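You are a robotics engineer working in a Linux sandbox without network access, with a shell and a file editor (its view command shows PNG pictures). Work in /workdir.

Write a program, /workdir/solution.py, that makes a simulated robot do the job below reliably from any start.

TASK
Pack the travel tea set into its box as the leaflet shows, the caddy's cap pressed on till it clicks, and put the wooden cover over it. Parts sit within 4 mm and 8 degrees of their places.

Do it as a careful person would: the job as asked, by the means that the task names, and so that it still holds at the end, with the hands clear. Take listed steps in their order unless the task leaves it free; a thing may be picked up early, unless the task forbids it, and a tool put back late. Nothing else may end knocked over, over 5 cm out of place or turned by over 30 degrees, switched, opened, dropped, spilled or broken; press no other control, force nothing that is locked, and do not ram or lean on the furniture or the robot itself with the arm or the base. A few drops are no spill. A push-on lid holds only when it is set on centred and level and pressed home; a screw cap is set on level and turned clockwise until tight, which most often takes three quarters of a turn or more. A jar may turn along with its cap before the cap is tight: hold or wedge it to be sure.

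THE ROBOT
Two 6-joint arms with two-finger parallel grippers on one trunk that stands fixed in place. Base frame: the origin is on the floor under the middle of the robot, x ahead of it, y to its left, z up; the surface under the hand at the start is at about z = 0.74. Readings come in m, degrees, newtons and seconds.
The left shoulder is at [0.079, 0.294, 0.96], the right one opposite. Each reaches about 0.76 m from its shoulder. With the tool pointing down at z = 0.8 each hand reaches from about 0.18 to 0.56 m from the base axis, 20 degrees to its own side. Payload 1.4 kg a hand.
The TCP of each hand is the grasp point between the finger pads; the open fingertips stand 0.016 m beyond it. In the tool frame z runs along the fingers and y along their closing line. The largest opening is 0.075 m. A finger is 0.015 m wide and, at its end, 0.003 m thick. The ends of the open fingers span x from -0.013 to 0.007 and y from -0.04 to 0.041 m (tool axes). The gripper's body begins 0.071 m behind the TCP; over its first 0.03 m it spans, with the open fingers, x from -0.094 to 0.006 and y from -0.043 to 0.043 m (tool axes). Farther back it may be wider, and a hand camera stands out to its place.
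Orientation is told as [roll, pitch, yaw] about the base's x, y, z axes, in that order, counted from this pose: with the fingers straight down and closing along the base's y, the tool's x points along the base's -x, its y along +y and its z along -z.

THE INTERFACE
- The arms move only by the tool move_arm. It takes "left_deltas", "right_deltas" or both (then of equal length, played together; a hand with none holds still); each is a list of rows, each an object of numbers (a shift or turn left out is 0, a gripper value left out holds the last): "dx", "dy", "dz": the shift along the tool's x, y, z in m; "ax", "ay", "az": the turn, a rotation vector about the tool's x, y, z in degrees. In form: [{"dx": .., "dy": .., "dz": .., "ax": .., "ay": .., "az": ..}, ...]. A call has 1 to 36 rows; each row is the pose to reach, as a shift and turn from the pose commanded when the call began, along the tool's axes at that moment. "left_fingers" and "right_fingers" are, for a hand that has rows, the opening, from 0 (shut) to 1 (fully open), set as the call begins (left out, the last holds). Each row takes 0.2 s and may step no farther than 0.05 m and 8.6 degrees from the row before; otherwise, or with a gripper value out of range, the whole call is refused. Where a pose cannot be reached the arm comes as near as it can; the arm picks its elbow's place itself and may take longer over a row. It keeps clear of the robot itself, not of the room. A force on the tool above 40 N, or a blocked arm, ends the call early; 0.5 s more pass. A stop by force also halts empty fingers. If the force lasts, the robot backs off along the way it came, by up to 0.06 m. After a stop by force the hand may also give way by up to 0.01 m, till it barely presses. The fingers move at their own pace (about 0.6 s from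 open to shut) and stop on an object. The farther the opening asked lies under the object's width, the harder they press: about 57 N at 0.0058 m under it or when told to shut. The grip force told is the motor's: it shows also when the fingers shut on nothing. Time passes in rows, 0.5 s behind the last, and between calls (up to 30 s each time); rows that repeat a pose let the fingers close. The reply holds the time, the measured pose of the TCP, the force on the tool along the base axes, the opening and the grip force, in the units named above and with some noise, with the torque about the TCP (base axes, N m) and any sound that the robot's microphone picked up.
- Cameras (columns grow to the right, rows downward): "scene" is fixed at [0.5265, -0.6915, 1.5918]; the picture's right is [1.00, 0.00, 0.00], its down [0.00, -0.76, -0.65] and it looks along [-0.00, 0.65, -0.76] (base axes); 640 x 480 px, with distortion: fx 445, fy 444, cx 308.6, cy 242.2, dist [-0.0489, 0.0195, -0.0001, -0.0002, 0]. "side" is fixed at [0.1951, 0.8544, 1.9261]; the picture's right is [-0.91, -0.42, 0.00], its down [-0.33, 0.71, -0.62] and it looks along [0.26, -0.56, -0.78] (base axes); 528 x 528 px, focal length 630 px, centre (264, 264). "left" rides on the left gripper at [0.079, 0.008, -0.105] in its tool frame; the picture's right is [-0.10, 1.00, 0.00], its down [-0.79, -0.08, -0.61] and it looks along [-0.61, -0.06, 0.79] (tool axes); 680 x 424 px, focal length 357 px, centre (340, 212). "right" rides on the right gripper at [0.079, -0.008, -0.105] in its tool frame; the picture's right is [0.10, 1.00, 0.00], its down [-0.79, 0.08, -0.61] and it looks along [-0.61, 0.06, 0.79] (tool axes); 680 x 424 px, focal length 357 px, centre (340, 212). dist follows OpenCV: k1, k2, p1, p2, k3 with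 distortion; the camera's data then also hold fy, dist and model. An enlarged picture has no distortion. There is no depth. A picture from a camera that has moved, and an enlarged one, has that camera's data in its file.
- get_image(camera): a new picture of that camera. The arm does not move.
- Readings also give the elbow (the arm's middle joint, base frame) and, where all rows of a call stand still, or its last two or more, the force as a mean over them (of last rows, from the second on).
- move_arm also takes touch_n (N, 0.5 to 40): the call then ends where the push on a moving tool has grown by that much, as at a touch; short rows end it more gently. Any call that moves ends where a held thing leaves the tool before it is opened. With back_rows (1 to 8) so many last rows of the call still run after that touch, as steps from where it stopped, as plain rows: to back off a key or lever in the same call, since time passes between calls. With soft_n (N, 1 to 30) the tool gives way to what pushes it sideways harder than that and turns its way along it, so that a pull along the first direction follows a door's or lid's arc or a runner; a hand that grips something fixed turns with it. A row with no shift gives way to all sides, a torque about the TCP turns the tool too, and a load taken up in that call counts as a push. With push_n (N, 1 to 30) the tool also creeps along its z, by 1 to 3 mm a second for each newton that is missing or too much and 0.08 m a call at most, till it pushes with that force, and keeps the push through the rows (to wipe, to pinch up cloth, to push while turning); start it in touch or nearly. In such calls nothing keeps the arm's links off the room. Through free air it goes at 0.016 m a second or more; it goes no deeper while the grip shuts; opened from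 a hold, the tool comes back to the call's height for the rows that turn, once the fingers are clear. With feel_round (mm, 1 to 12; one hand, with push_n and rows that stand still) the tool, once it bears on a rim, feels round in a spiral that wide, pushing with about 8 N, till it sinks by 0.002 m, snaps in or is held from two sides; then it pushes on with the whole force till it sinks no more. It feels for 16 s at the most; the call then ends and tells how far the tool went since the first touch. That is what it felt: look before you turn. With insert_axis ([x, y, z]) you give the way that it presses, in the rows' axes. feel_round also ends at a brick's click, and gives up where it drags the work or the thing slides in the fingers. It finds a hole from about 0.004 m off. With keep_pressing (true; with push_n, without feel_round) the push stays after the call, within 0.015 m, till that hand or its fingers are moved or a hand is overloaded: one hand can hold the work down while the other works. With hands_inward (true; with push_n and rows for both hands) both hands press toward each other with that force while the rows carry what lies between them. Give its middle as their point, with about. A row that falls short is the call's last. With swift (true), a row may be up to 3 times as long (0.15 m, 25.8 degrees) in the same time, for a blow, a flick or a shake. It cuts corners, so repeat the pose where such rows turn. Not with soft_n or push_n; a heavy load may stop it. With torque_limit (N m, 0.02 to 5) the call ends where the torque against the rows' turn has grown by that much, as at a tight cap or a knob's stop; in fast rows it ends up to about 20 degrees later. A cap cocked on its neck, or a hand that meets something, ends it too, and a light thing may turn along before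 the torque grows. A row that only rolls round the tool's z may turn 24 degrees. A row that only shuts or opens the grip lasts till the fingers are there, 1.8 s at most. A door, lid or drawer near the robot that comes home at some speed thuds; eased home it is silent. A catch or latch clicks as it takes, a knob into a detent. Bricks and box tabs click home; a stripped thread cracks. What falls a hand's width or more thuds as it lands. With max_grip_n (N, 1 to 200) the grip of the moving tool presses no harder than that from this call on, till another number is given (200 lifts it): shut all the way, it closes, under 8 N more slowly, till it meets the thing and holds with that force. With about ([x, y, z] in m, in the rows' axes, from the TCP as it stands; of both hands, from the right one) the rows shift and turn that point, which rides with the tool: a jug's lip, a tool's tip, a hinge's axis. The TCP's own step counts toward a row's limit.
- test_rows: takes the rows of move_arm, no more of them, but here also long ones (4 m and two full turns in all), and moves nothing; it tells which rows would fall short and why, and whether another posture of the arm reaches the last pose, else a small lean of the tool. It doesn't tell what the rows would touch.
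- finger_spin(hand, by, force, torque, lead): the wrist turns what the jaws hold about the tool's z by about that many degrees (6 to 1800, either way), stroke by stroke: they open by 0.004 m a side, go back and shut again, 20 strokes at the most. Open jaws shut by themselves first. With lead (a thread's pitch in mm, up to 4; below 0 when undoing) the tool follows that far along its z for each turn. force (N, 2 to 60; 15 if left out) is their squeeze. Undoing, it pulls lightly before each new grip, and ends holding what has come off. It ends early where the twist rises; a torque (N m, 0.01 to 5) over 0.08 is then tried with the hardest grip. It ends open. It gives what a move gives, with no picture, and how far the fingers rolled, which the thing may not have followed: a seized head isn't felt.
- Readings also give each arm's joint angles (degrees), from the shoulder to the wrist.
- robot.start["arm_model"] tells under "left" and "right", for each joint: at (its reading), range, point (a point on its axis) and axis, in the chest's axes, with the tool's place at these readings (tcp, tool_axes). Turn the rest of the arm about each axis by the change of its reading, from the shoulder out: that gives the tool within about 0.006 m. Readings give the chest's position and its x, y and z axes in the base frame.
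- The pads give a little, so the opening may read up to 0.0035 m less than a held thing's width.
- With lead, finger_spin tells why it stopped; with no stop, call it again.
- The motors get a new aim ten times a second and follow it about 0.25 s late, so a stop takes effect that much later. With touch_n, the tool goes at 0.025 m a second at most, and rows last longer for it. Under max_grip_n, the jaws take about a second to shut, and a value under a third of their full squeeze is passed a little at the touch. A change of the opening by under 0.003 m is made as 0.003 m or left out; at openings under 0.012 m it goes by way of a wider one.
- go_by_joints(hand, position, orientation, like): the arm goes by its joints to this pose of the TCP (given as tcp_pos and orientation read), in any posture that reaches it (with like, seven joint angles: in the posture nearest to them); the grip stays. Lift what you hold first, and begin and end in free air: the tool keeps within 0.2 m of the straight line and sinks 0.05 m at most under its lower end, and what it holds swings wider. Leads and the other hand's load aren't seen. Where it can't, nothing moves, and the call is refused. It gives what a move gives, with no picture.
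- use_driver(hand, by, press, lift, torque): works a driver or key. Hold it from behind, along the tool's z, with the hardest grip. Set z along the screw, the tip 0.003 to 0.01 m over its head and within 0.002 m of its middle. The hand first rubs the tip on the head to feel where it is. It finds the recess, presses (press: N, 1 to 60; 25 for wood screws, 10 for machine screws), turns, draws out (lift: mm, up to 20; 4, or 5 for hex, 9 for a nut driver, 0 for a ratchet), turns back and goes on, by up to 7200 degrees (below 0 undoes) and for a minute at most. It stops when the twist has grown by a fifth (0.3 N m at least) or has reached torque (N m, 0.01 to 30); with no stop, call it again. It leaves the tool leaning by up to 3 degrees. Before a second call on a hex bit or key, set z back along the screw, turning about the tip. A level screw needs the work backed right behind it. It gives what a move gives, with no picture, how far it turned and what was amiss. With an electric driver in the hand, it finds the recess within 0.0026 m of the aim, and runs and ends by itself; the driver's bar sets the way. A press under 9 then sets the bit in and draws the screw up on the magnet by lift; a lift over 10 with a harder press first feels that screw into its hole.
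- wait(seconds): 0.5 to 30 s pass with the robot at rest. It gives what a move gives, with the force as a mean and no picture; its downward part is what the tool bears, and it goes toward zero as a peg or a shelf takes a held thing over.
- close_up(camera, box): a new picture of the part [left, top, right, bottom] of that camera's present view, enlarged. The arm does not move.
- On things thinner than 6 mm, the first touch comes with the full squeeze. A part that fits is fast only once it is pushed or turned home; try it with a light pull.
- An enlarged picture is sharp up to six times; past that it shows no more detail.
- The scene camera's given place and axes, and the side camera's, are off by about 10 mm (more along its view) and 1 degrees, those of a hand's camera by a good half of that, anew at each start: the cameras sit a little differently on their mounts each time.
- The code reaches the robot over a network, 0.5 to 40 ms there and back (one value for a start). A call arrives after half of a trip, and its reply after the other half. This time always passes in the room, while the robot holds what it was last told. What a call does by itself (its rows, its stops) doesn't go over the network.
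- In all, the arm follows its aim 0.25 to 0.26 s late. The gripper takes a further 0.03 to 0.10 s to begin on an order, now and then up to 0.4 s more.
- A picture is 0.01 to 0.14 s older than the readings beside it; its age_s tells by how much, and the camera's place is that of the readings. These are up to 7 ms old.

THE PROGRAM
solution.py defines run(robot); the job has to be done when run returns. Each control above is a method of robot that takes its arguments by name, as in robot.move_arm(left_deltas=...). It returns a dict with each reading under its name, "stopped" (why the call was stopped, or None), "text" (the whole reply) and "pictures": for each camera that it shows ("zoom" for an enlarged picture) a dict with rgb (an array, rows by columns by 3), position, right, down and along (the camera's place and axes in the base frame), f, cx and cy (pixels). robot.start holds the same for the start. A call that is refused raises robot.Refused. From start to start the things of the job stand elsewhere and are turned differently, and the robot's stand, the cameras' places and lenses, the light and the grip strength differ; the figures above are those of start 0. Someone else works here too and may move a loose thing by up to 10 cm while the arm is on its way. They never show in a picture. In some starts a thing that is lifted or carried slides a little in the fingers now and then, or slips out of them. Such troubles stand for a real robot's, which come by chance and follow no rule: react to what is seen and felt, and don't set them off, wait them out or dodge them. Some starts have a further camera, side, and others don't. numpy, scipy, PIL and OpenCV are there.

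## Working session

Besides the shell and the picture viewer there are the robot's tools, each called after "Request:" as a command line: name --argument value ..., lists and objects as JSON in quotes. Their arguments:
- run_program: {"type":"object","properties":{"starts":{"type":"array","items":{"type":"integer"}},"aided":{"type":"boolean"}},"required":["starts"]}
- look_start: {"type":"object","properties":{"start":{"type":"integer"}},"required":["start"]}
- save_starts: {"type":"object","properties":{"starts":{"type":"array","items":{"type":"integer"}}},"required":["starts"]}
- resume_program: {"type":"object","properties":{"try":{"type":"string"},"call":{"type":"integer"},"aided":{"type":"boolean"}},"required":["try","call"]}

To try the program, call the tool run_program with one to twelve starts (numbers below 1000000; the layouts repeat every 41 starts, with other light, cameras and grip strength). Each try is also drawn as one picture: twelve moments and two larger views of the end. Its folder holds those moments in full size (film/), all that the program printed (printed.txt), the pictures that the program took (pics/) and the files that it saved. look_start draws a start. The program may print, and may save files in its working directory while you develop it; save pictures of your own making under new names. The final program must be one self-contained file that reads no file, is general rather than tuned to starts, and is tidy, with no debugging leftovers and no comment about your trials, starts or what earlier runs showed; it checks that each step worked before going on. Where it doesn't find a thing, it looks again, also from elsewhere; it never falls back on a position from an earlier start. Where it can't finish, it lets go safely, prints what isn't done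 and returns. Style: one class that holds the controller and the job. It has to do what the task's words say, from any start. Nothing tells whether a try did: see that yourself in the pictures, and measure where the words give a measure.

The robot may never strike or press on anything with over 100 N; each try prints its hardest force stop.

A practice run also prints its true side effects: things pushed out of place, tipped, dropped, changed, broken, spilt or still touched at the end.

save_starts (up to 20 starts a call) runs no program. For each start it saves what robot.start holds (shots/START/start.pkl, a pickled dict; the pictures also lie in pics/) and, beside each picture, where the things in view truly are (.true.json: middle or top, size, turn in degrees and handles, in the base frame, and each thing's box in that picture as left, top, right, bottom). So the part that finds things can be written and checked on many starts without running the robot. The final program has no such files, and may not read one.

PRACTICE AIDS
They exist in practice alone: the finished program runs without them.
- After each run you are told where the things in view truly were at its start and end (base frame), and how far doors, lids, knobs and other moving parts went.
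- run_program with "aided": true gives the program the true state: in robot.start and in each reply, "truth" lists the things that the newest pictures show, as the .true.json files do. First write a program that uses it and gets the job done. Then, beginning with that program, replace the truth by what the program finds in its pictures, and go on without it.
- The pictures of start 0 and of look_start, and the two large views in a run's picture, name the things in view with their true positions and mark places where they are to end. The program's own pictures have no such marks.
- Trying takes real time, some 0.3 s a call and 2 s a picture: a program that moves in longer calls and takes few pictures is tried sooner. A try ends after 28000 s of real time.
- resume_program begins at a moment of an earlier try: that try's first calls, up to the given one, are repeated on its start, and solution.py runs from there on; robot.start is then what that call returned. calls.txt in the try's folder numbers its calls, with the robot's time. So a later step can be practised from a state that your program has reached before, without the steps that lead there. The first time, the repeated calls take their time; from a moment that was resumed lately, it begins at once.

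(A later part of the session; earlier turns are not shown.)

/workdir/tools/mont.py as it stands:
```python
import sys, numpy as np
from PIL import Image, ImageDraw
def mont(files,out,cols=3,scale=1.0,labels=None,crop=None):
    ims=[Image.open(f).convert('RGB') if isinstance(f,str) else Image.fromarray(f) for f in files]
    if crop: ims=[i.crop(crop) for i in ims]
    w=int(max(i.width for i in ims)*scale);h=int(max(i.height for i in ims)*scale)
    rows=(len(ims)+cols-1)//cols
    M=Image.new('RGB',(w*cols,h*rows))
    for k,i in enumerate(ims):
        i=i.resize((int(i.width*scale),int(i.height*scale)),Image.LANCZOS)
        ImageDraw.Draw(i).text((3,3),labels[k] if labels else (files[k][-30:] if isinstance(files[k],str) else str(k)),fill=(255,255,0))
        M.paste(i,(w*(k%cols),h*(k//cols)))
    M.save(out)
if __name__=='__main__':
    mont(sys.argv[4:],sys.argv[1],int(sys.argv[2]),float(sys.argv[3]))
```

View /workdir/view/m.png

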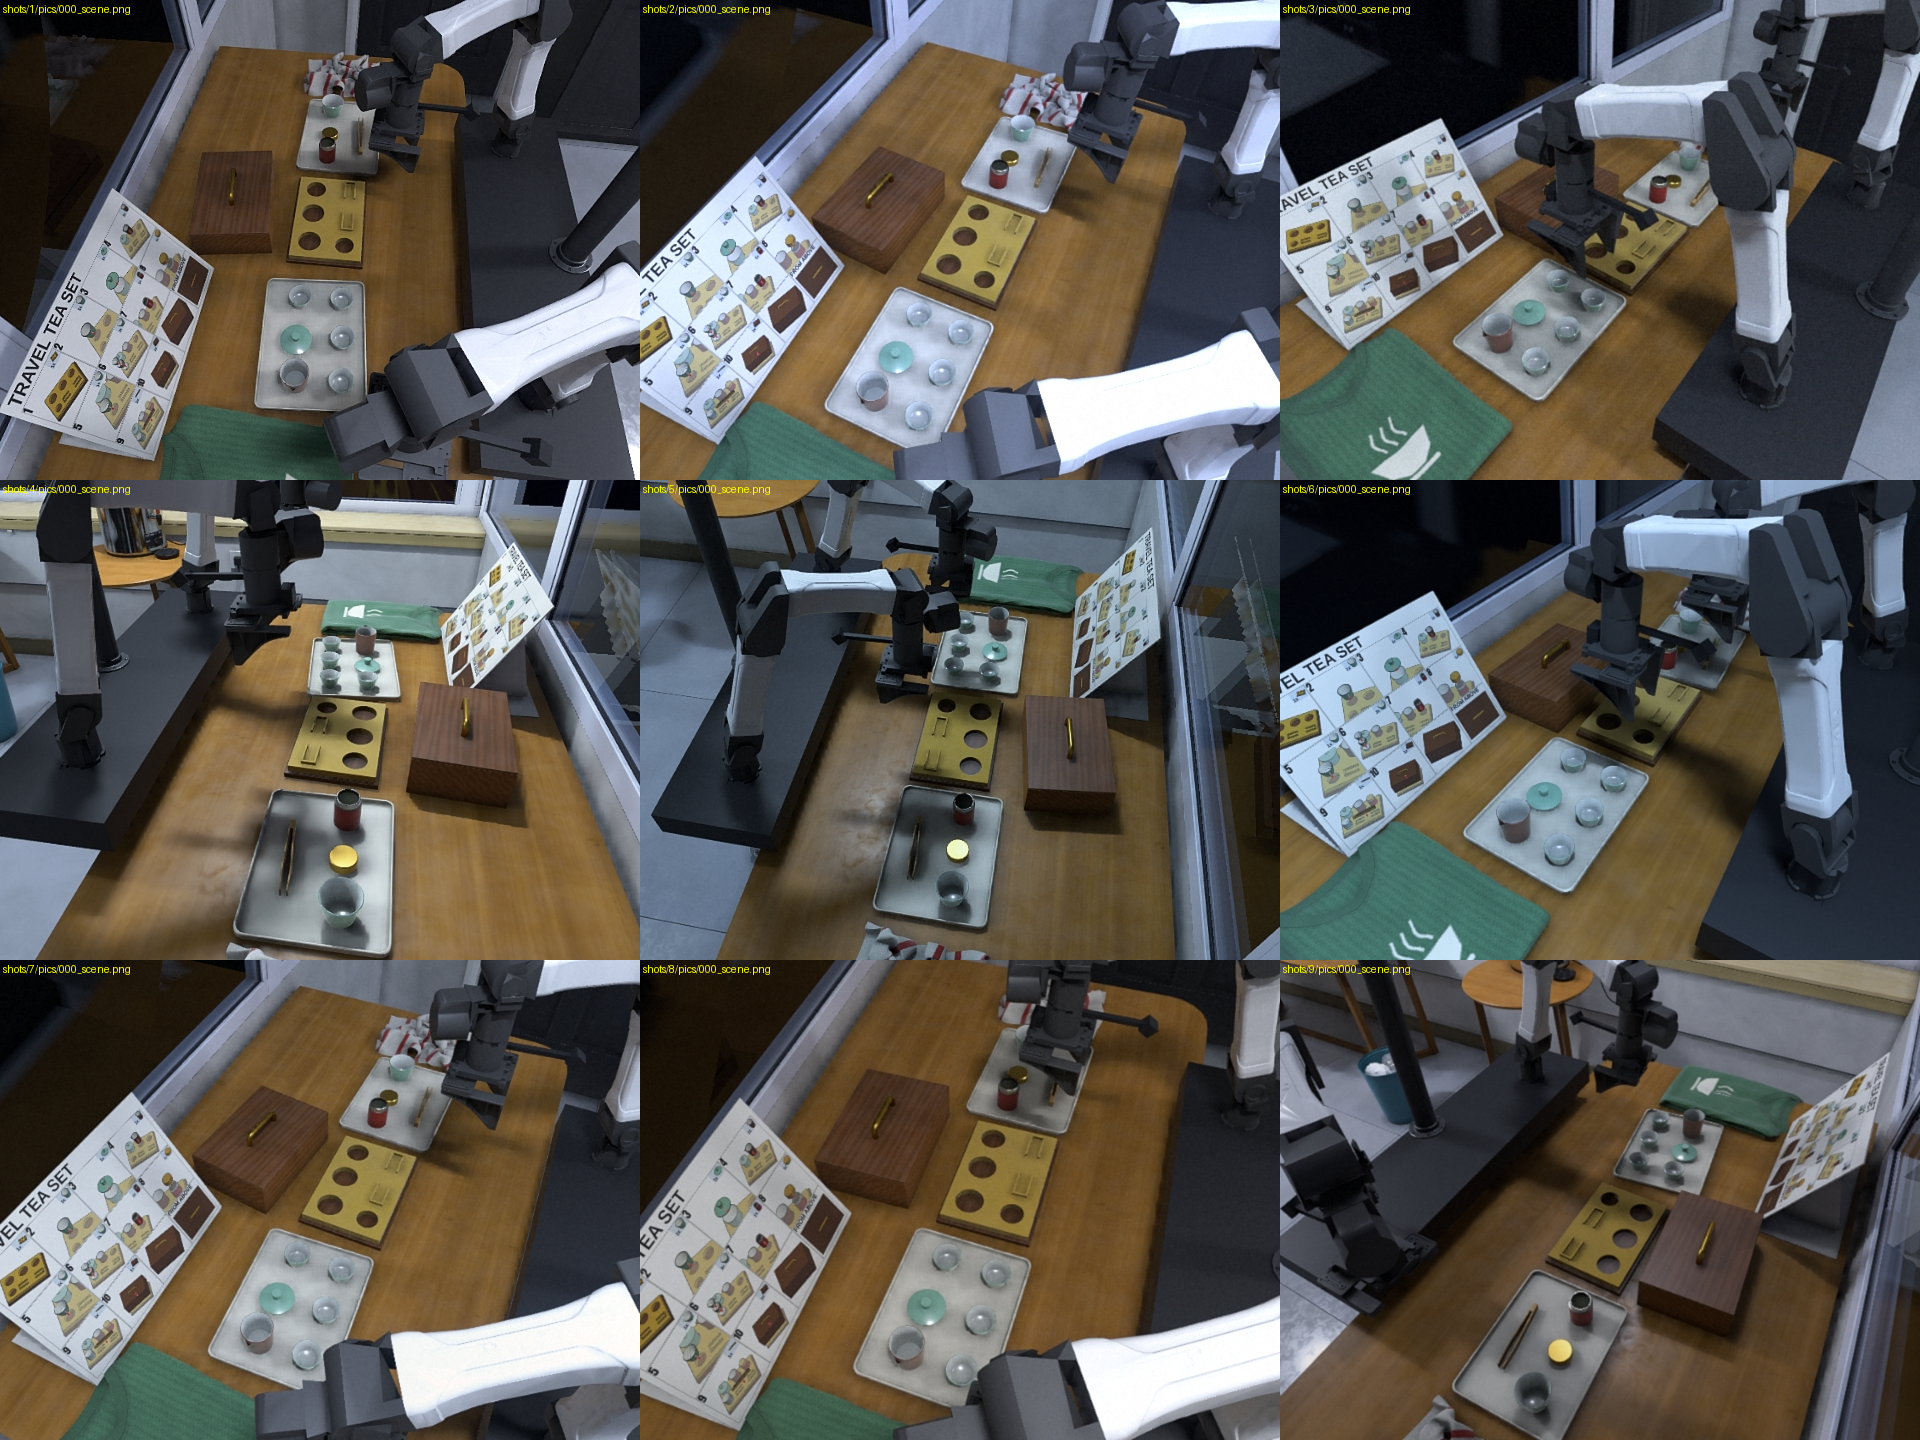

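```bash
cd /workdir && cat > solution.py <<'E'
import numpy as np
from PIL import Image
def run(robot):
    print([a for a in dir(robot) if not a.startswith('_')])
    for k,b in enumerate([[0,110,240,350],[0,140,120,260],[100,110,220,230],[0,230,120,350],[110,190,230,310],[50,180,170,300]]):
        r=robot.close_up(camera='scene',box=b)
        print({a:(b.shape if a=='rgb' else b) for a,b in r['pictures']['zoom'].items()})
        print(r['text'])
E
python3 - <<'E'
import json,pickle
for s in range(40):
    T={}
    for c in ['scene','side','left','right']:
        for t in json.load(open(f'shots/{s}/pics/000_{c}.true.json'))['things']:
            T[(t['name'],tuple(t['centre']))]=t
    def g(n): return sorted([(k[1][:2],v.get('yaw')) for k,v in T.items() if n in k[0]])
    print(s,'box',g('set box'),'cover',g('cover'),'tray',g('tray'), len(T), set(k[0] for k in T)-{'tea set box','green brewing bowl','green bowl lid','brown sharing jug','green china cup','red tea caddy','bamboo cup tongs','wooden box cover','gold caddy cap','cream tea tray','striped towel','green t-shirt'})
E
```

```text
0 box [((0.509, -0.011), -88.0)] cover [((0.757, -0.048), -93.0)] tray [((0.516, 0.296), -83.0), ((0.52, -0.315), -90.0)] 15 set()
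1 box [((0.47, -0.106), -88.0)] cover [((0.702, -0.109), -81.0)] tray [((0.465, 0.211), -85.0), ((0.47, -0.415), -90.0)] 15 set()
2 box [((0.511, -0.063), -90.0)] cover [((0.748, -0.054), -95.0)] tray [((0.52, -0.365), -90.0), ((0.52, 0.245), -90.0)] 15 set()
3 box [((0.46, 0.04), -90.0)] cover [((0.67, 0.04), -90.0)] tray [((0.471, 0.333), -88.0), ((0.475, -0.254), -90.0)] 15 set()
4 box [((0.467, -0.051), -93.0)] cover [((0.703, -0.062), -95.0)] tray [((0.47, -0.365), -90.0), ((0.47, 0.253), -85.0)] 14 set()
5 box [((0.46, -0.06), -90.0)] cover [((0.703, -0.083), -83.0)] tray [((0.47, 0.245), -90.0), ((0.473, -0.352), -90.0)] 14 set()
6 box [((0.46, -0.01), -90.0)] cover [((0.673, 0.002), -91.0)] tray [((0.47, -0.307), -87.0), ((0.47, 0.295), -90.0)] 14 set()
7 box [((0.508, -0.112), -89.0)] cover [((0.74, -0.111), -97.0)] tray [((0.518, -0.418), -91.0), ((0.519, 0.196), -86.0)] 15 set()
8 box [((0.46, -0.11), -90.0)] cover [((0.701, -0.122), -89.0)] tray [((0.47, -0.408), -92.0), ((0.47, 0.19), -91.0)] 15 set()
9 box [((0.46, -0.01), -90.0)] cover [((0.667, -0.003), -86.0)] tray [((0.469, 0.316), -84.0), ((0.477, -0.307), -88.0)] 15 set()
10 box [((0.464, -0.104), -87.0)] cover [((0.703, -0.107), -88.0)] tray [((0.468, -0.41), -90.0), ((0.474, 0.197), -90.0)] 14 set()
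11 box [((0.51, -0.16), -90.0)] cover [((0.709, -0.15), -92.0)] tray [((0.522, 0.146), -91.0), ((0.527, -0.455), -88.0)] 15 set()
12 box [((0.514, -0.01), -90.0)] cover [((0.723, -0.023), -89.0)] tray [((0.52, -0.315), -90.0), ((0.52, 0.295), -90.0)] 14 set()
13 box [((0.471, -0.06), -90.0)] cover [((0.69, -0.055), -86.0)] tray [((0.466, 0.257), -86.0), ((0.471, -0.352), -89.0)] 14 set()
14 box [((0.461, -0.013), -89.0)] cover [((0.705, -0.019), -90.0)] tray [((0.47, -0.315), -90.0), ((0.47, 0.295), -90.0)] 14 set()
15 box [((0.465, -0.168), -89.0)] cover [((0.696, -0.16), -93.0)] tray [((0.47, -0.465), -90.0), ((0.471, 0.132), -89.0)] 14 set()
16 box [((0.466, -0.059), -87.0)] cover [((0.708, -0.06), -83.0)] tray [((0.47, -0.365), -90.0), ((0.471, 0.24), -92.0)] 14 set()
17 box [((0.46, -0.11), -90.0)] cover [((0.693, -0.133), -86.0)] tray [((0.466, 0.19), -87.0), ((0.47, -0.415), -90.0)] 14 set()
18 box [((0.511, -0.118), -93.0)] cover [((0.75, -0.142), -85.0)] tray [((0.52, -0.415), -90.0), ((0.52, 0.193), -91.0)] 15 set()
19 box [((0.46, -0.11), -90.0)] cover [((0.666, -0.105), -91.0)] tray [((0.47, 0.195), -90.0), ((0.472, -0.401), -90.0)] 14 set()
20 box [((0.51, -0.02), -86.0)] cover [((0.749, -0.008), -92.0)] tray [((0.52, -0.315), -90.0), ((0.524, 0.284), -88.0)] 15 set()
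21 box [((0.464, -0.058), -91.0)] cover [((0.691, -0.061), -88.0)] tray [((0.47, -0.365), -90.0), ((0.471, 0.247), -91.0)] 14 set()
22 box [((0.473, -0.058), -89.0)] cover [((0.683, -0.067), -90.0)] tray [((0.471, 0.249), -95.0), ((0.472, -0.363), -93.0)] 14 set()
23 box [((0.51, -0.01), -90.0)] cover [((0.749, -0.015), -86.0)] tray [((0.518, 0.309), -91.0), ((0.52, -0.315), -90.0)] 15 set()
24 box [((0.46, -0.11), -90.0)] cover [((0.674, -0.106), -86.0)] tray [((0.47, -0.415), -90.0), ((0.471, 0.203), -86.0)] 14 set()
25 box [((0.46, 0.003), -91.0)] cover [((0.672, -0.017), -91.0)] tray [((0.47, -0.315), -90.0), ((0.47, 0.295), -90.0)] 14 set()
26 box [((0.46, 0.031), -87.0)] cover [((0.668, 0.029), -92.0)] tray [((0.469, 0.35), -84.0), ((0.47, -0.265), -90.0)] 14 set()
27 box [((0.517, 0.003), -89.0)] cover [((0.745, -0.009), -83.0)] tray [((0.52, -0.315), -90.0), ((0.524, 0.31), -83.0)] 15 set()
28 box [((0.462, -0.056), -91.0)] cover [((0.685, -0.052), -92.0)] tray [((0.47, -0.365), -90.0), ((0.47, 0.245), -90.0)] 15 set()
29 box [((0.46, -0.06), -90.0)] cover [((0.703, -0.076), -93.0)] tray [((0.467, 0.235), -93.0), ((0.47, -0.365), -90.0)] 14 set()
30 box [((0.459, -0.072), -92.0)] cover [((0.682, -0.07), -93.0)] tray [((0.464, 0.244), -87.0), ((0.47, -0.365), -90.0)] 15 set()
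31 box [((0.468, 0.055), -91.0)] cover [((0.683, 0.042), -89.0)] tray [((0.467, 0.362), -81.0), ((0.469, -0.263), -90.0)] 15 set()
32 box [((0.51, 0.04), -90.0)] cover [((0.735, 0.036), -88.0)] tray [((0.518, 0.343), -88.0), ((0.52, -0.265), -90.0)] 15 set()
33 box [((0.51, -0.01), -90.0)] cover [((0.748, -0.024), -89.0)] tray [((0.518, -0.312), -87.0)] 14 set()
34 box [((0.46, -0.06), -90.0)] cover [((0.699, -0.084), -94.0)] tray [((0.47, 0.245), -90.0), ((0.472, -0.354), -90.0)] 14 set()
35 box [((0.51, -0.06), -90.0)] cover [((0.759, -0.085), -88.0)] tray [((0.515, 0.255), -84.0), ((0.518, -0.356), -88.0)] 15 set()
36 box [((0.459, 0.046), -94.0)] cover [((0.685, 0.031), -87.0)] tray [((0.47, -0.265), -90.0), ((0.471, 0.352), -92.0)] 14 set()
37 box [((0.472, -0.168), -91.0)] cover [((0.698, -0.186), -89.0)] tray [((0.465, 0.137), -88.0), ((0.47, -0.465), -90.0)] 15 set()
38 box [((0.463, -0.066), -94.0)] cover [((0.707, -0.055), -90.0)] tray [((0.466, 0.237), -89.0), ((0.475, -0.362), -90.0)] 15 set()
39 box [((0.46, 0.04), -90.0)] cover [((0.675, 0.051), -92.0)] tray [((0.468, 0.356), -92.0), ((0.469, -0.266), -88.0)] 14 set()
```

Request:
run_program --starts '[3]' --aided true

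```text
start 3: the program ran to its end; ended at 0 s after 6 calls; force stops 0; side effects: none; picture: runs/003_start3/film.png
truly, at the start (base frame, m): tea set box middle [0.46, 0.04, 0.756], turned -90.0 degrees; green brewing bowl middle [0.511, -0.344, 0.769], turned 0.0 degrees; green bowl lid middle [0.507, 0.334, 0.758], turned 2.0 degrees; brown sharing jug middle [0.5, 0.426, 0.775], turned -88.0 degrees; green china cup middle [0.506, 0.242, 0.76], turned 2.0 degrees; green china cup middle [0.41, 0.421, 0.76], turned 2.0 degrees; green china cup middle [0.411, 0.331, 0.76], turned 2.0 degrees; green china cup middle [0.415, 0.241, 0.76], turned 2.0 degrees; red tea caddy middle [0.505, -0.162, 0.774], turned 0.0 degrees; bamboo cup tongs middle [0.42, -0.254, 0.752], turned -86.0 degrees; wooden box cover middle [0.67, 0.04, 0.801], turned -90.0 degrees; gold caddy cap middle [0.507, -0.249, 0.752], turned 0.0 degrees; cream tea tray middle [0.471, 0.333, 0.747], turned -88.0 degrees; striped towel middle [0.484, -0.531, 0.755], its own corners [[0.614, -0.496, 0.741], [0.363, -0.429, 0.741], [0.366, -0.636, 0.741], [0.618, -0.623, 0.744]], 34% lying open; cream tea tray middle [0.475, -0.254, 0.747], turned -90.0 degrees
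truly, at the end (base frame, m): tea set box middle [0.46, 0.04, 0.756], turned -90.0 degrees; green brewing bowl middle [0.511, -0.344, 0.769], turned 0.0 degrees; green bowl lid middle [0.507, 0.334, 0.758], turned 2.0 degrees; brown sharing jug middle [0.5, 0.426, 0.775], turned -88.0 degrees; green china cup middle [0.506, 0.242, 0.76], turned 2.0 degrees; green china cup middle [0.41, 0.421, 0.76], turned 2.0 degrees; green china cup middle [0.411, 0.331, 0.76], turned 2.0 degrees; green china cup middle [0.415, 0.241, 0.76], turned 2.0 degrees; red tea caddy middle [0.505, -0.162, 0.774], turned 0.0 degrees; bamboo cup tongs middle [0.42, -0.254, 0.752], turned -86.0 degrees; wooden box cover middle [0.67, 0.04, 0.801], turned -90.0 degrees; gold caddy cap middle [0.507, -0.249, 0.752], turned 0.0 degrees; cream tea tray middle [0.471, 0.333, 0.747], turned -88.0 degrees; striped towel middle [0.484, -0.531, 0.755], its own corners [[0.614, -0.496, 0.741], [0.363, -0.429, 0.741], [0.366, -0.636, 0.741], [0.618, -0.623, 0.744]], 34% lying open; cream tea tray middle [0.475, -0.254, 0.747], turned -90.0 degrees
['Refused', 'start']
{'position': array([0.0307, 0.7677, 1.4925]), 'right': array([-0.789 , -0.6144,  0.    ]), 'down': array([-0.4035,  0.5181, -0.7542]), 'along': array([ 0.4634, -0.595 , -0.6567]), 'f': 944.4, 'cx': 672.6, 'cy': 264.3, 'age_s': 0.042, 'rgb': (480, 640, 3)}
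1.96 times; it has an f, cx and cy of its own
{'position': array([0.0307, 0.7677, 1.4925]), 'right': array([-0.789 , -0.6144,  0.    ]), 'down': array([-0.4035,  0.5181, -0.7542]), 'along': array([ 0.4634, -0.595 , -0.6567]), 'f': 1891.4, 'cx': 1308.7, 'cy': 408.9, 'age_s': 0.049, 'rgb': (480, 640, 3)}
3.92 times; it has an f, cx and cy of its own
{'position': array([0.0307, 0.7677, 1.4925]), 'right': array([-0.789 , -0.6144,  0.    ]), 'down': array([-0.4035,  0.5181, -0.7542]), 'along': array([ 0.4634, -0.595 , -0.6567]), 'f': 1902.1, 'cx': 910.9, 'cy': 528.4, 'age_s': 0.056, 'rgb': (480, 640, 3)}
3.94 times; it has an f, cx and cy of its own
{'position': array([0.0307, 0.7677, 1.4925]), 'right': array([-0.789 , -0.6144,  0.    ]), 'down': array([-0.4035,  0.5181, -0.7542]), 'along': array([ 0.4634, -0.595 , -0.6567]), 'f': 1888.7, 'cx': 1307.5, 'cy': 48.7, 'age_s': 0.029, 'rgb': (480, 640, 3)}
3.92 times; it has an f, cx and cy of its own
{'position': array([0.0307, 0.7677, 1.4925]), 'right': array([-0.789 , -0.6144,  0.    ]), 'down': array([-0.4035,  0.5181, -0.7542]), 'along': array([ 0.4634, -0.595 , -0.6567]), 'f': 1908.8, 'cx': 872.0, 'cy': 208.6, 'age_s': 0.036, 'rgb': (480, 640, 3)}
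3.96 times; it has an f, cx and cy of its own
{'position': array([0.0307, 0.7677, 1.4925]), 'right': array([-0.789 , -0.6144,  0.    ]), 'down': array([-0.4035,  0.5181, -0.7542]), 'along': array([ 0.4634, -0.595 , -0.6567]), 'f': 1900.7, 'cx': 1110.3, 'cy': 248.7, 'age_s': 0.033, 'rgb': (480, 640, 3)}
3.94 times; it has an f, cx and cy of its own
```

```bash
cd /workdir && ls -R runs/003_start3; cat runs/003_start3/calls.txt; python3 tools/mont.py view/m.png 3 1 runs/003_start3/pics/*zoom*.png
```

```text
runs/003_start3:
calls.txt
film
film.png
pics
printed.txt
solution.py

runs/003_start3/film:
00_0s.png
01_0s.png
02_0s.png
03_0s.png
04_0s.png
05_0s.png
06_0s.png
07_0s.png
08_0s.png
09_0s.png
10_0s.png
11_0s.png

runs/003_start3/pics:
000_left.json
000_left.png
000_right.json
000_right.png
000_scene.json
000_scene.png
000_side.json
000_side.png
001_zoom.json
001_zoom.png
002_zoom.json
002_zoom.png
003_zoom.json
003_zoom.png
004_zoom.json
004_zoom.png
005_zoom.json
005_zoom.png
006_zoom.json
006_zoom.png
1 0.1 s close_up
2 0.1 s close_up
3 0.2 s close_up
4 0.2 s close_up
5 0.2 s close_up
6 0.3 s close_up
```

View /workdir/view/m.png

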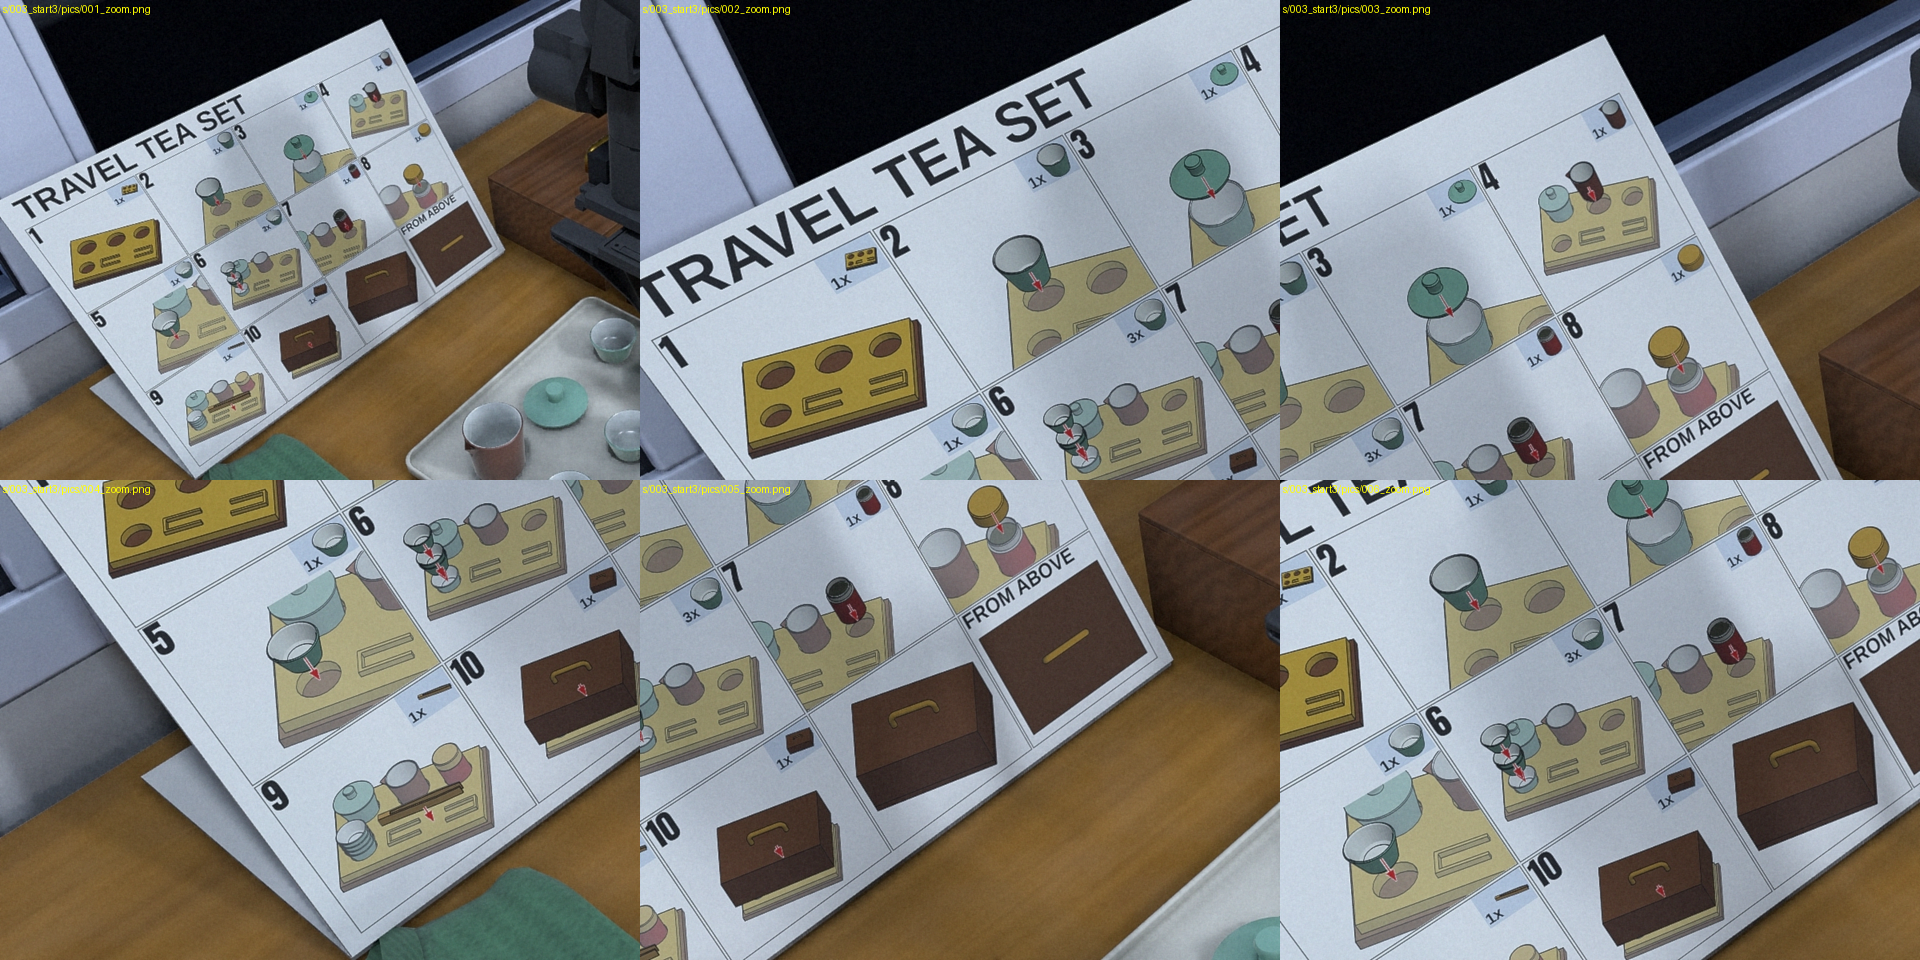

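View /workdir/runs/003_start3/film.png

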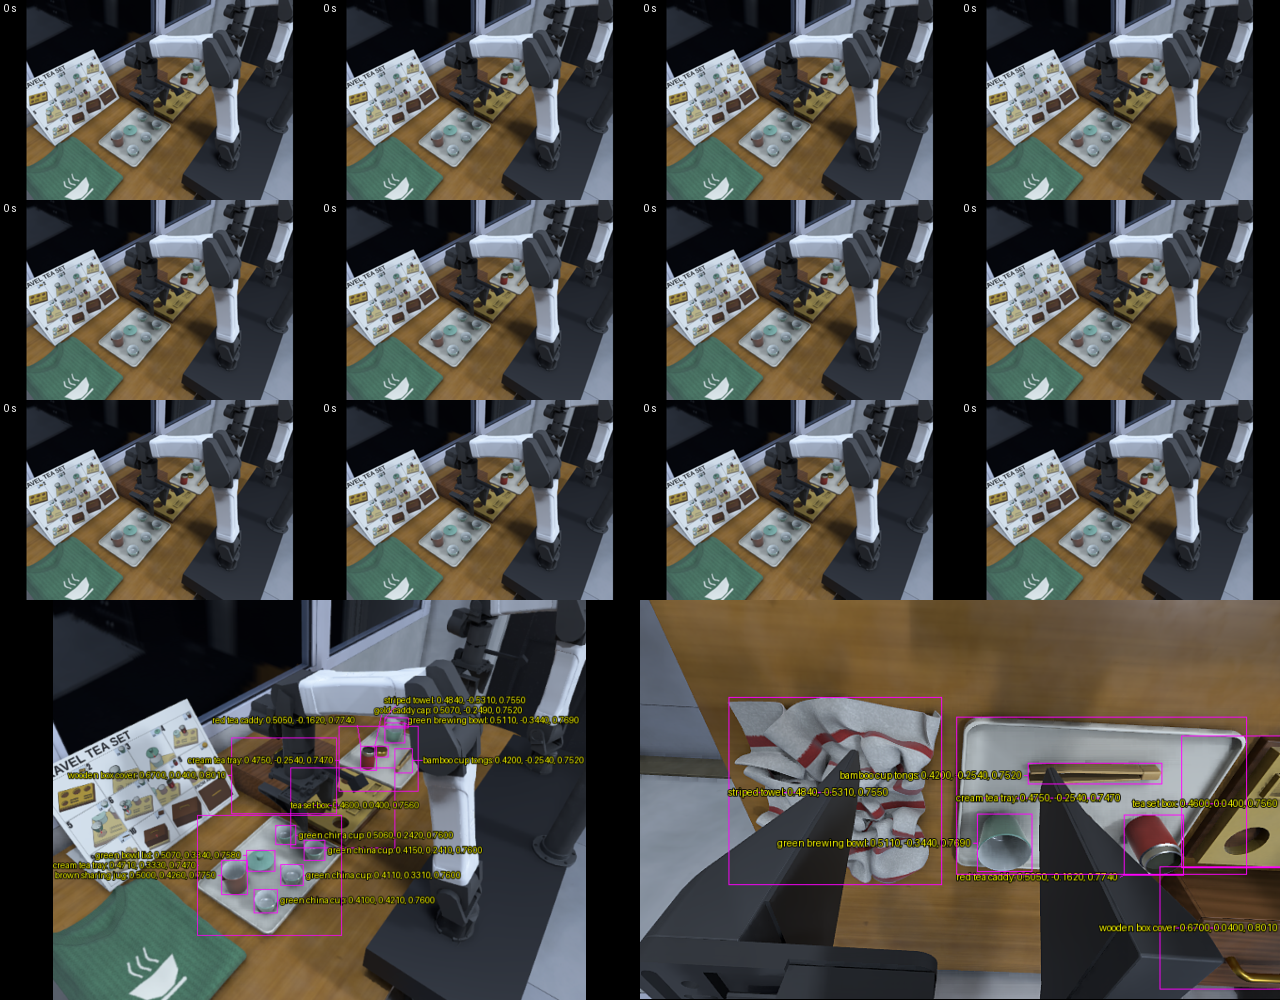

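```bash
cd /workdir && cat > solution.py <<'E'
import numpy as np, time, pickle
def show(tag,r,t0):
    print('==',tag,'real',round(time.time()-t0,2)); print(r['text']); print([k for k in r.keys()], list(r['pictures'].keys()))
def run(robot):
    print(robot.start['truth'] if 'truth' in robot.start else None)
    t=time.time(); r=robot.move_arm(left_deltas=[{'dz':-0.02}]*2); show('move',r,t)
    t=time.time(); r=robot.move_arm(left_deltas=[{'dz':0.0}]*2,right_deltas=[{'dz':0.0}]*2); show('move',r,t)
    t=time.time(); r=robot.get_image(camera='left'); show('img',r,t)
    t=time.time(); r=robot.wait(seconds=0.5); show('wait',r,t)
    t=time.time(); r=robot.test_rows(left_deltas=[{'dx':-0.4}]); show('test',r,t)
    t=time.time(); r=robot.go_by_joints(hand='left',position=[0.40,0.2,0.98],orientation=[0,-20,0]); show('gbj',r,t)
    t=time.time(); r=robot.get_image(camera='left'); show('img',r,t)
    t=time.time(); r=robot.move_arm(left_deltas=[{'dz':0.0}]*4,left_fingers=0.0); show('move',r,t)
    t=time.time(); r=robot.close_up(camera='left',box=[240,130,440,255]); show('img',r,t)
    t=time.time(); r=robot.move_arm(left_deltas=[{'dz':0.0}]*4,left_fingers=0.5); show('move',r,t)
    t=time.time(); r=robot.get_image(camera='left'); show('img',r,t)
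    t=time.time(); r=robot.get_image(camera='scene'); show('img',r,t)
E
```

```text
(no output)
```

Request:
run_program --starts '[3]'

```text
start 3: the program ran to its end; ended at 7 s after 12 calls; force stops 0; side effects: none; picture: runs/004_start3/film.png
truly, at the start (base frame, m): tea set box middle [0.46, 0.04, 0.756], turned -90.0 degrees; green brewing bowl middle [0.511, -0.344, 0.769], turned 0.0 degrees; green bowl lid middle [0.507, 0.334, 0.758], turned 2.0 degrees; brown sharing jug middle [0.5, 0.426, 0.775], turned -88.0 degrees; green china cup middle [0.506, 0.242, 0.76], turned 2.0 degrees; green china cup middle [0.41, 0.421, 0.76], turned 2.0 degrees; green china cup middle [0.411, 0.331, 0.76], turned 2.0 degrees; green china cup middle [0.415, 0.241, 0.76], turned 2.0 degrees; red tea caddy middle [0.505, -0.162, 0.774], turned 0.0 degrees; bamboo cup tongs middle [0.42, -0.254, 0.752], turned -86.0 degrees; wooden box cover middle [0.67, 0.04, 0.801], turned -90.0 degrees; gold caddy cap middle [0.507, -0.249, 0.752], turned 0.0 degrees; cream tea tray middle [0.471, 0.333, 0.747], turned -88.0 degrees; striped towel middle [0.484, -0.531, 0.755], its own corners [[0.614, -0.496, 0.741], [0.363, -0.429, 0.741], [0.366, -0.636, 0.741], [0.618, -0.623, 0.744]], 34% lying open; cream tea tray middle [0.475, -0.254, 0.747], turned -90.0 degrees
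truly, at the end (base frame, m): tea set box middle [0.46, 0.04, 0.756], turned -90.0 degrees; green brewing bowl middle [0.511, -0.344, 0.769], turned 0.0 degrees; green bowl lid middle [0.507, 0.334, 0.758], turned 2.0 degrees; brown sharing jug middle [0.5, 0.426, 0.775], turned -88.0 degrees; green china cup middle [0.506, 0.242, 0.76], turned 2.0 degrees; green china cup middle [0.41, 0.421, 0.76], turned 2.0 degrees; green china cup middle [0.411, 0.331, 0.76], turned 2.0 degrees; green china cup middle [0.415, 0.241, 0.76], turned 2.0 degrees; red tea caddy middle [0.505, -0.162, 0.774], turned 0.0 degrees; bamboo cup tongs middle [0.42, -0.254, 0.752], turned -86.0 degrees; wooden box cover middle [0.67, 0.04, 0.801], turned -90.0 degrees; gold caddy cap middle [0.507, -0.249, 0.752], turned 0.0 degrees; cream tea tray middle [0.471, 0.333, 0.747], turned -88.0 degrees; striped towel middle [0.484, -0.531, 0.755], its own corners [[0.614, -0.496, 0.741], [0.363, -0.429, 0.741], [0.366, -0.636, 0.741], [0.618, -0.623, 0.744]], 34% lying open; cream tea tray middle [0.475, -0.254, 0.747], turned -90.0 degrees
, 1.2199]
right_tcp_pos: [0.2964, -0.407, 0.9615]
right_orientation: [-0.5, 0.2, -0.1]
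right_force: [0.4, 0.2, 0.4]
right_mean force: [-0.39, 0.03, -0.04]
right_ft_torque: [0.01, -0.01, 0.03]
right_width: 0.075
right_grip_force: 0.1
right_joint angles: [-20.6, 6.3, 0.0, 102.3, 71.5, 90.5, -20.5]
right_elbow: [0.106, -0.3172, 1.222]
left joints allow a turn about the tool's z of: [140.0, -100.0]
chest position: [-0.0, 0.0, 0.96]
chest axes: [[1.0, 0.0, 0.0], [0.0, 1.0, 0.0], [0.0, 0.0, 1.0]]
['stopped', 'text', 't', 'left_tcp_pos', 'left_orientation', 'left_force', 'left_mean force', 'left_ft_torque', 'left_width', 'left_grip_force', 'left_joint angles', 'left_elbow', 'right_tcp_pos', 'right_orientation', 'right_force', 'right_mean force', 'right_ft_torque', 'right_width', 'right_grip_force', 'right_joint angles', 'right_elbow', "left joints allow a turn about the tool's z of", 'chest position', 'chest axes', 'pictures'] []
== img real 1.37
3.39 times; it has an f, cx and cy of its own
['stopped', 'text', '3.39 times; it has an f, cx and cy of its own', 'pictures'] ['zoom']
== move real 1.43
t: 7.2
left_tcp_pos: [0.4007, 0.1987, 0.9778]
left_orientation: [0.0, -19.6, -0.3]
left_force: [1.8, -0.3, 1.0]
left_mean force: [2.06, -0.43, 0.33]
left_ft_torque: [0.01, 0.04, -0.04]
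left_width: 0.0381
left_grip_force: 0.0
left_joint angles: [17.2, 9.9, 0.0, 94.0, 57.2, 95.6, 16.0]
left_elbow: [0.122, 0.281, 1.2199]
right_tcp_pos: [0.2964, -0.407, 0.9616]
right_orientation: [-0.5, 0.2, -0.1]
right_force: [0.4, 0.3, -0.2]
right_mean force: [-0.25, 0.07, 0.0]
right_ft_torque: [-0.01, 0.0, 0.02]
right_width: 0.075
right_grip_force: 0.1
right_joint angles: [-20.6, 6.3, 0.0, 102.3, 71.5, 90.5, -20.5]
right_elbow: [0.106, -0.3172, 1.222]
left joints allow a turn about the tool's z of: [140.0, -100.0]
chest position: [-0.0, 0.0, 0.96]
chest axes: [[1.0, 0.0, 0.0], [0.0, 1.0, 0.0], [0.0, 0.0, 1.0]]
['stopped', 'text', 't', 'left_tcp_pos', 'left_orientation', 'left_force', 'left_mean force', 'left_ft_torque', 'left_width', 'left_grip_force', 'left_joint angles', 'left_elbow', 'right_tcp_pos', 'right_orientation', 'right_force', 'right_mean force', 'right_ft_torque', 'right_width', 'right_grip_force', 'right_joint angles', 'right_elbow', "left joints allow a turn about the tool's z of", 'chest position', 'chest axes', 'pictures'] []
== img real 0.82
taken
['stopped', 'text', 'taken', 'pictures'] ['left']
== img real 1.13
taken
['stopped', 'text', 'taken', 'pictures'] ['scene']
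```

```bash
cd /workdir; grep -v "^right\|^chest\|^\['stopped" runs/004_start3/printed.txt | cut -c1-400; cat runs/004_start3/calls.txt; ls runs/004_start3/pics; python3 tools/mont.py view/m.png 3 1 $(ls runs/004_start3/pics/*.png | grep -v 000_)
```

```text
None
== move real 0.98
t: 1.0
left_tcp_pos: [0.3619, 0.3051, 0.9814]
left_orientation: [-0.1, -0.1, -0.6]
left_force: [-1.9, 0.2, -1.4]
left_ft_torque: [0.0, -0.03, 0.02]
left_width: 0.075
left_grip_force: 0.1
left_joint angles: [-0.8, 16.2, 0.0, 85.7, 78.0, 89.9, -1.5]
left_elbow: [0.153, 0.3011, 1.214]
left joints allow a turn about the tool's z of: [120.0, -120.0]
== move real 0.83
t: 1.9
left_tcp_pos: [0.3619, 0.3051, 0.9814]
left_orientation: [-0.1, -0.1, -0.6]
left_force: [-1.9, 0.4, -2.1]
left_mean force: [-2.01, -0.22, -1.7]
left_ft_torque: [0.0, -0.02, -0.01]
left_width: 0.075
left_grip_force: 0.1
left_joint angles: [-0.8, 16.2, 0.0, 85.7, 78.0, 89.8, -1.5]
left_elbow: [0.153, 0.3011, 1.214]
left joints allow a turn about the tool's z of: [120.0, -120.0]
== img real 1.13
taken
== wait real 0.91
t: 3.0
left_tcp_pos: [0.3619, 0.3051, 0.9815]
left_orientation: [-0.1, -0.1, -0.6]
left_force: [-1.4, 0.3, -1.9]
left_mean force: [-1.87, 0.02, -1.73]
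left_ft_torque: [0.02, -0.02, 0.02]
left_width: 0.075
left_grip_force: 0.1
left_joint angles: [-0.8, 16.2, 0.0, 85.7, 78.0, 89.8, -1.5]
left_elbow: [0.153, 0.3011, 1.214]
== test real 0.24
left hand would fall short: row 1 (row 1: joint 4 at its end (1 is at the shoulder); short by 0.32 m and 0.0 degrees; no clear posture reaches the last pose from here)
== gbj real 0.98
t: 3.9
left_tcp_pos: [0.4009, 0.2, 0.978]
left_orientation: [-0.1, -19.6, -0.1]
left_force: [0.0, 1.2, -0.9]
left_ft_torque: [-0.03, 0.01, -0.06]
left_width: 0.075
left_grip_force: 0.0
left_joint angles: [17.0, 9.9, 0.0, 94.0, 57.3, 95.5, 16.0]
left_elbow: [0.123, 0.2809, 1.2201]
== img real 1.2
taken
== move real 1.46
t: 5.7
left_tcp_pos: [0.4008, 0.199, 0.9778]
left_orientation: [0.0, -19.6, -0.2]
left_force: [0.7, -0.3, -0.2]
left_mean force: [1.74, -0.29, 0.32]
left_ft_torque: [-0.06, 0.0, -0.01]
left_width: 0.0
left_grip_force: 41.7
left_joint angles: [17.1, 9.9, 0.0, 94.0, 57.3, 95.6, 16.0]
left_elbow: [0.122, 0.281, 1.2199]
left joints allow a turn about the tool's z of: [140.0, -100.0]
== img real 1.37
3.39 times; it has an f, cx and cy of its own
== move real 1.43
t: 7.2
left_tcp_pos: [0.4007, 0.1987, 0.9778]
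left_orientation: [0.0, -19.6, -0.3]
left_force: [1.8, -0.3, 1.0]
left_mean force: [2.06, -0.43, 0.33]
left_ft_torque: [0.01, 0.04, -0.04]
left_width: 0.0381
left_grip_force: 0.0
left_joint angles: [17.2, 9.9, 0.0, 94.0, 57.2, 95.6, 16.0]
left_elbow: [0.122, 0.281, 1.2199]
left joints allow a turn about the tool's z of: [140.0, -100.0]
== img real 0.82
taken
== img real 1.13
taken
1 1.0 s move_arm
2 1.9 s move_arm
3 1.9 s get_image
4 3.0 s wait
5 3.0 s test_rows
6 3.9 s go_by_joints
7 3.9 s get_image
8 5.7 s move_arm
9 5.7 s close_up
10 7.2 s move_arm
11 7.2 s get_image
12 7.3 s get_image
000_left.json
000_left.png
000_right.json
000_right.png
000_scene.json
000_scene.png
000_side.json
000_side.png
003_left.json
003_left.png
007_left.json
007_left.png
010_zoom.json
010_zoom.png
012_left.json
012_left.png
013_scene.json
013_scene.png
```

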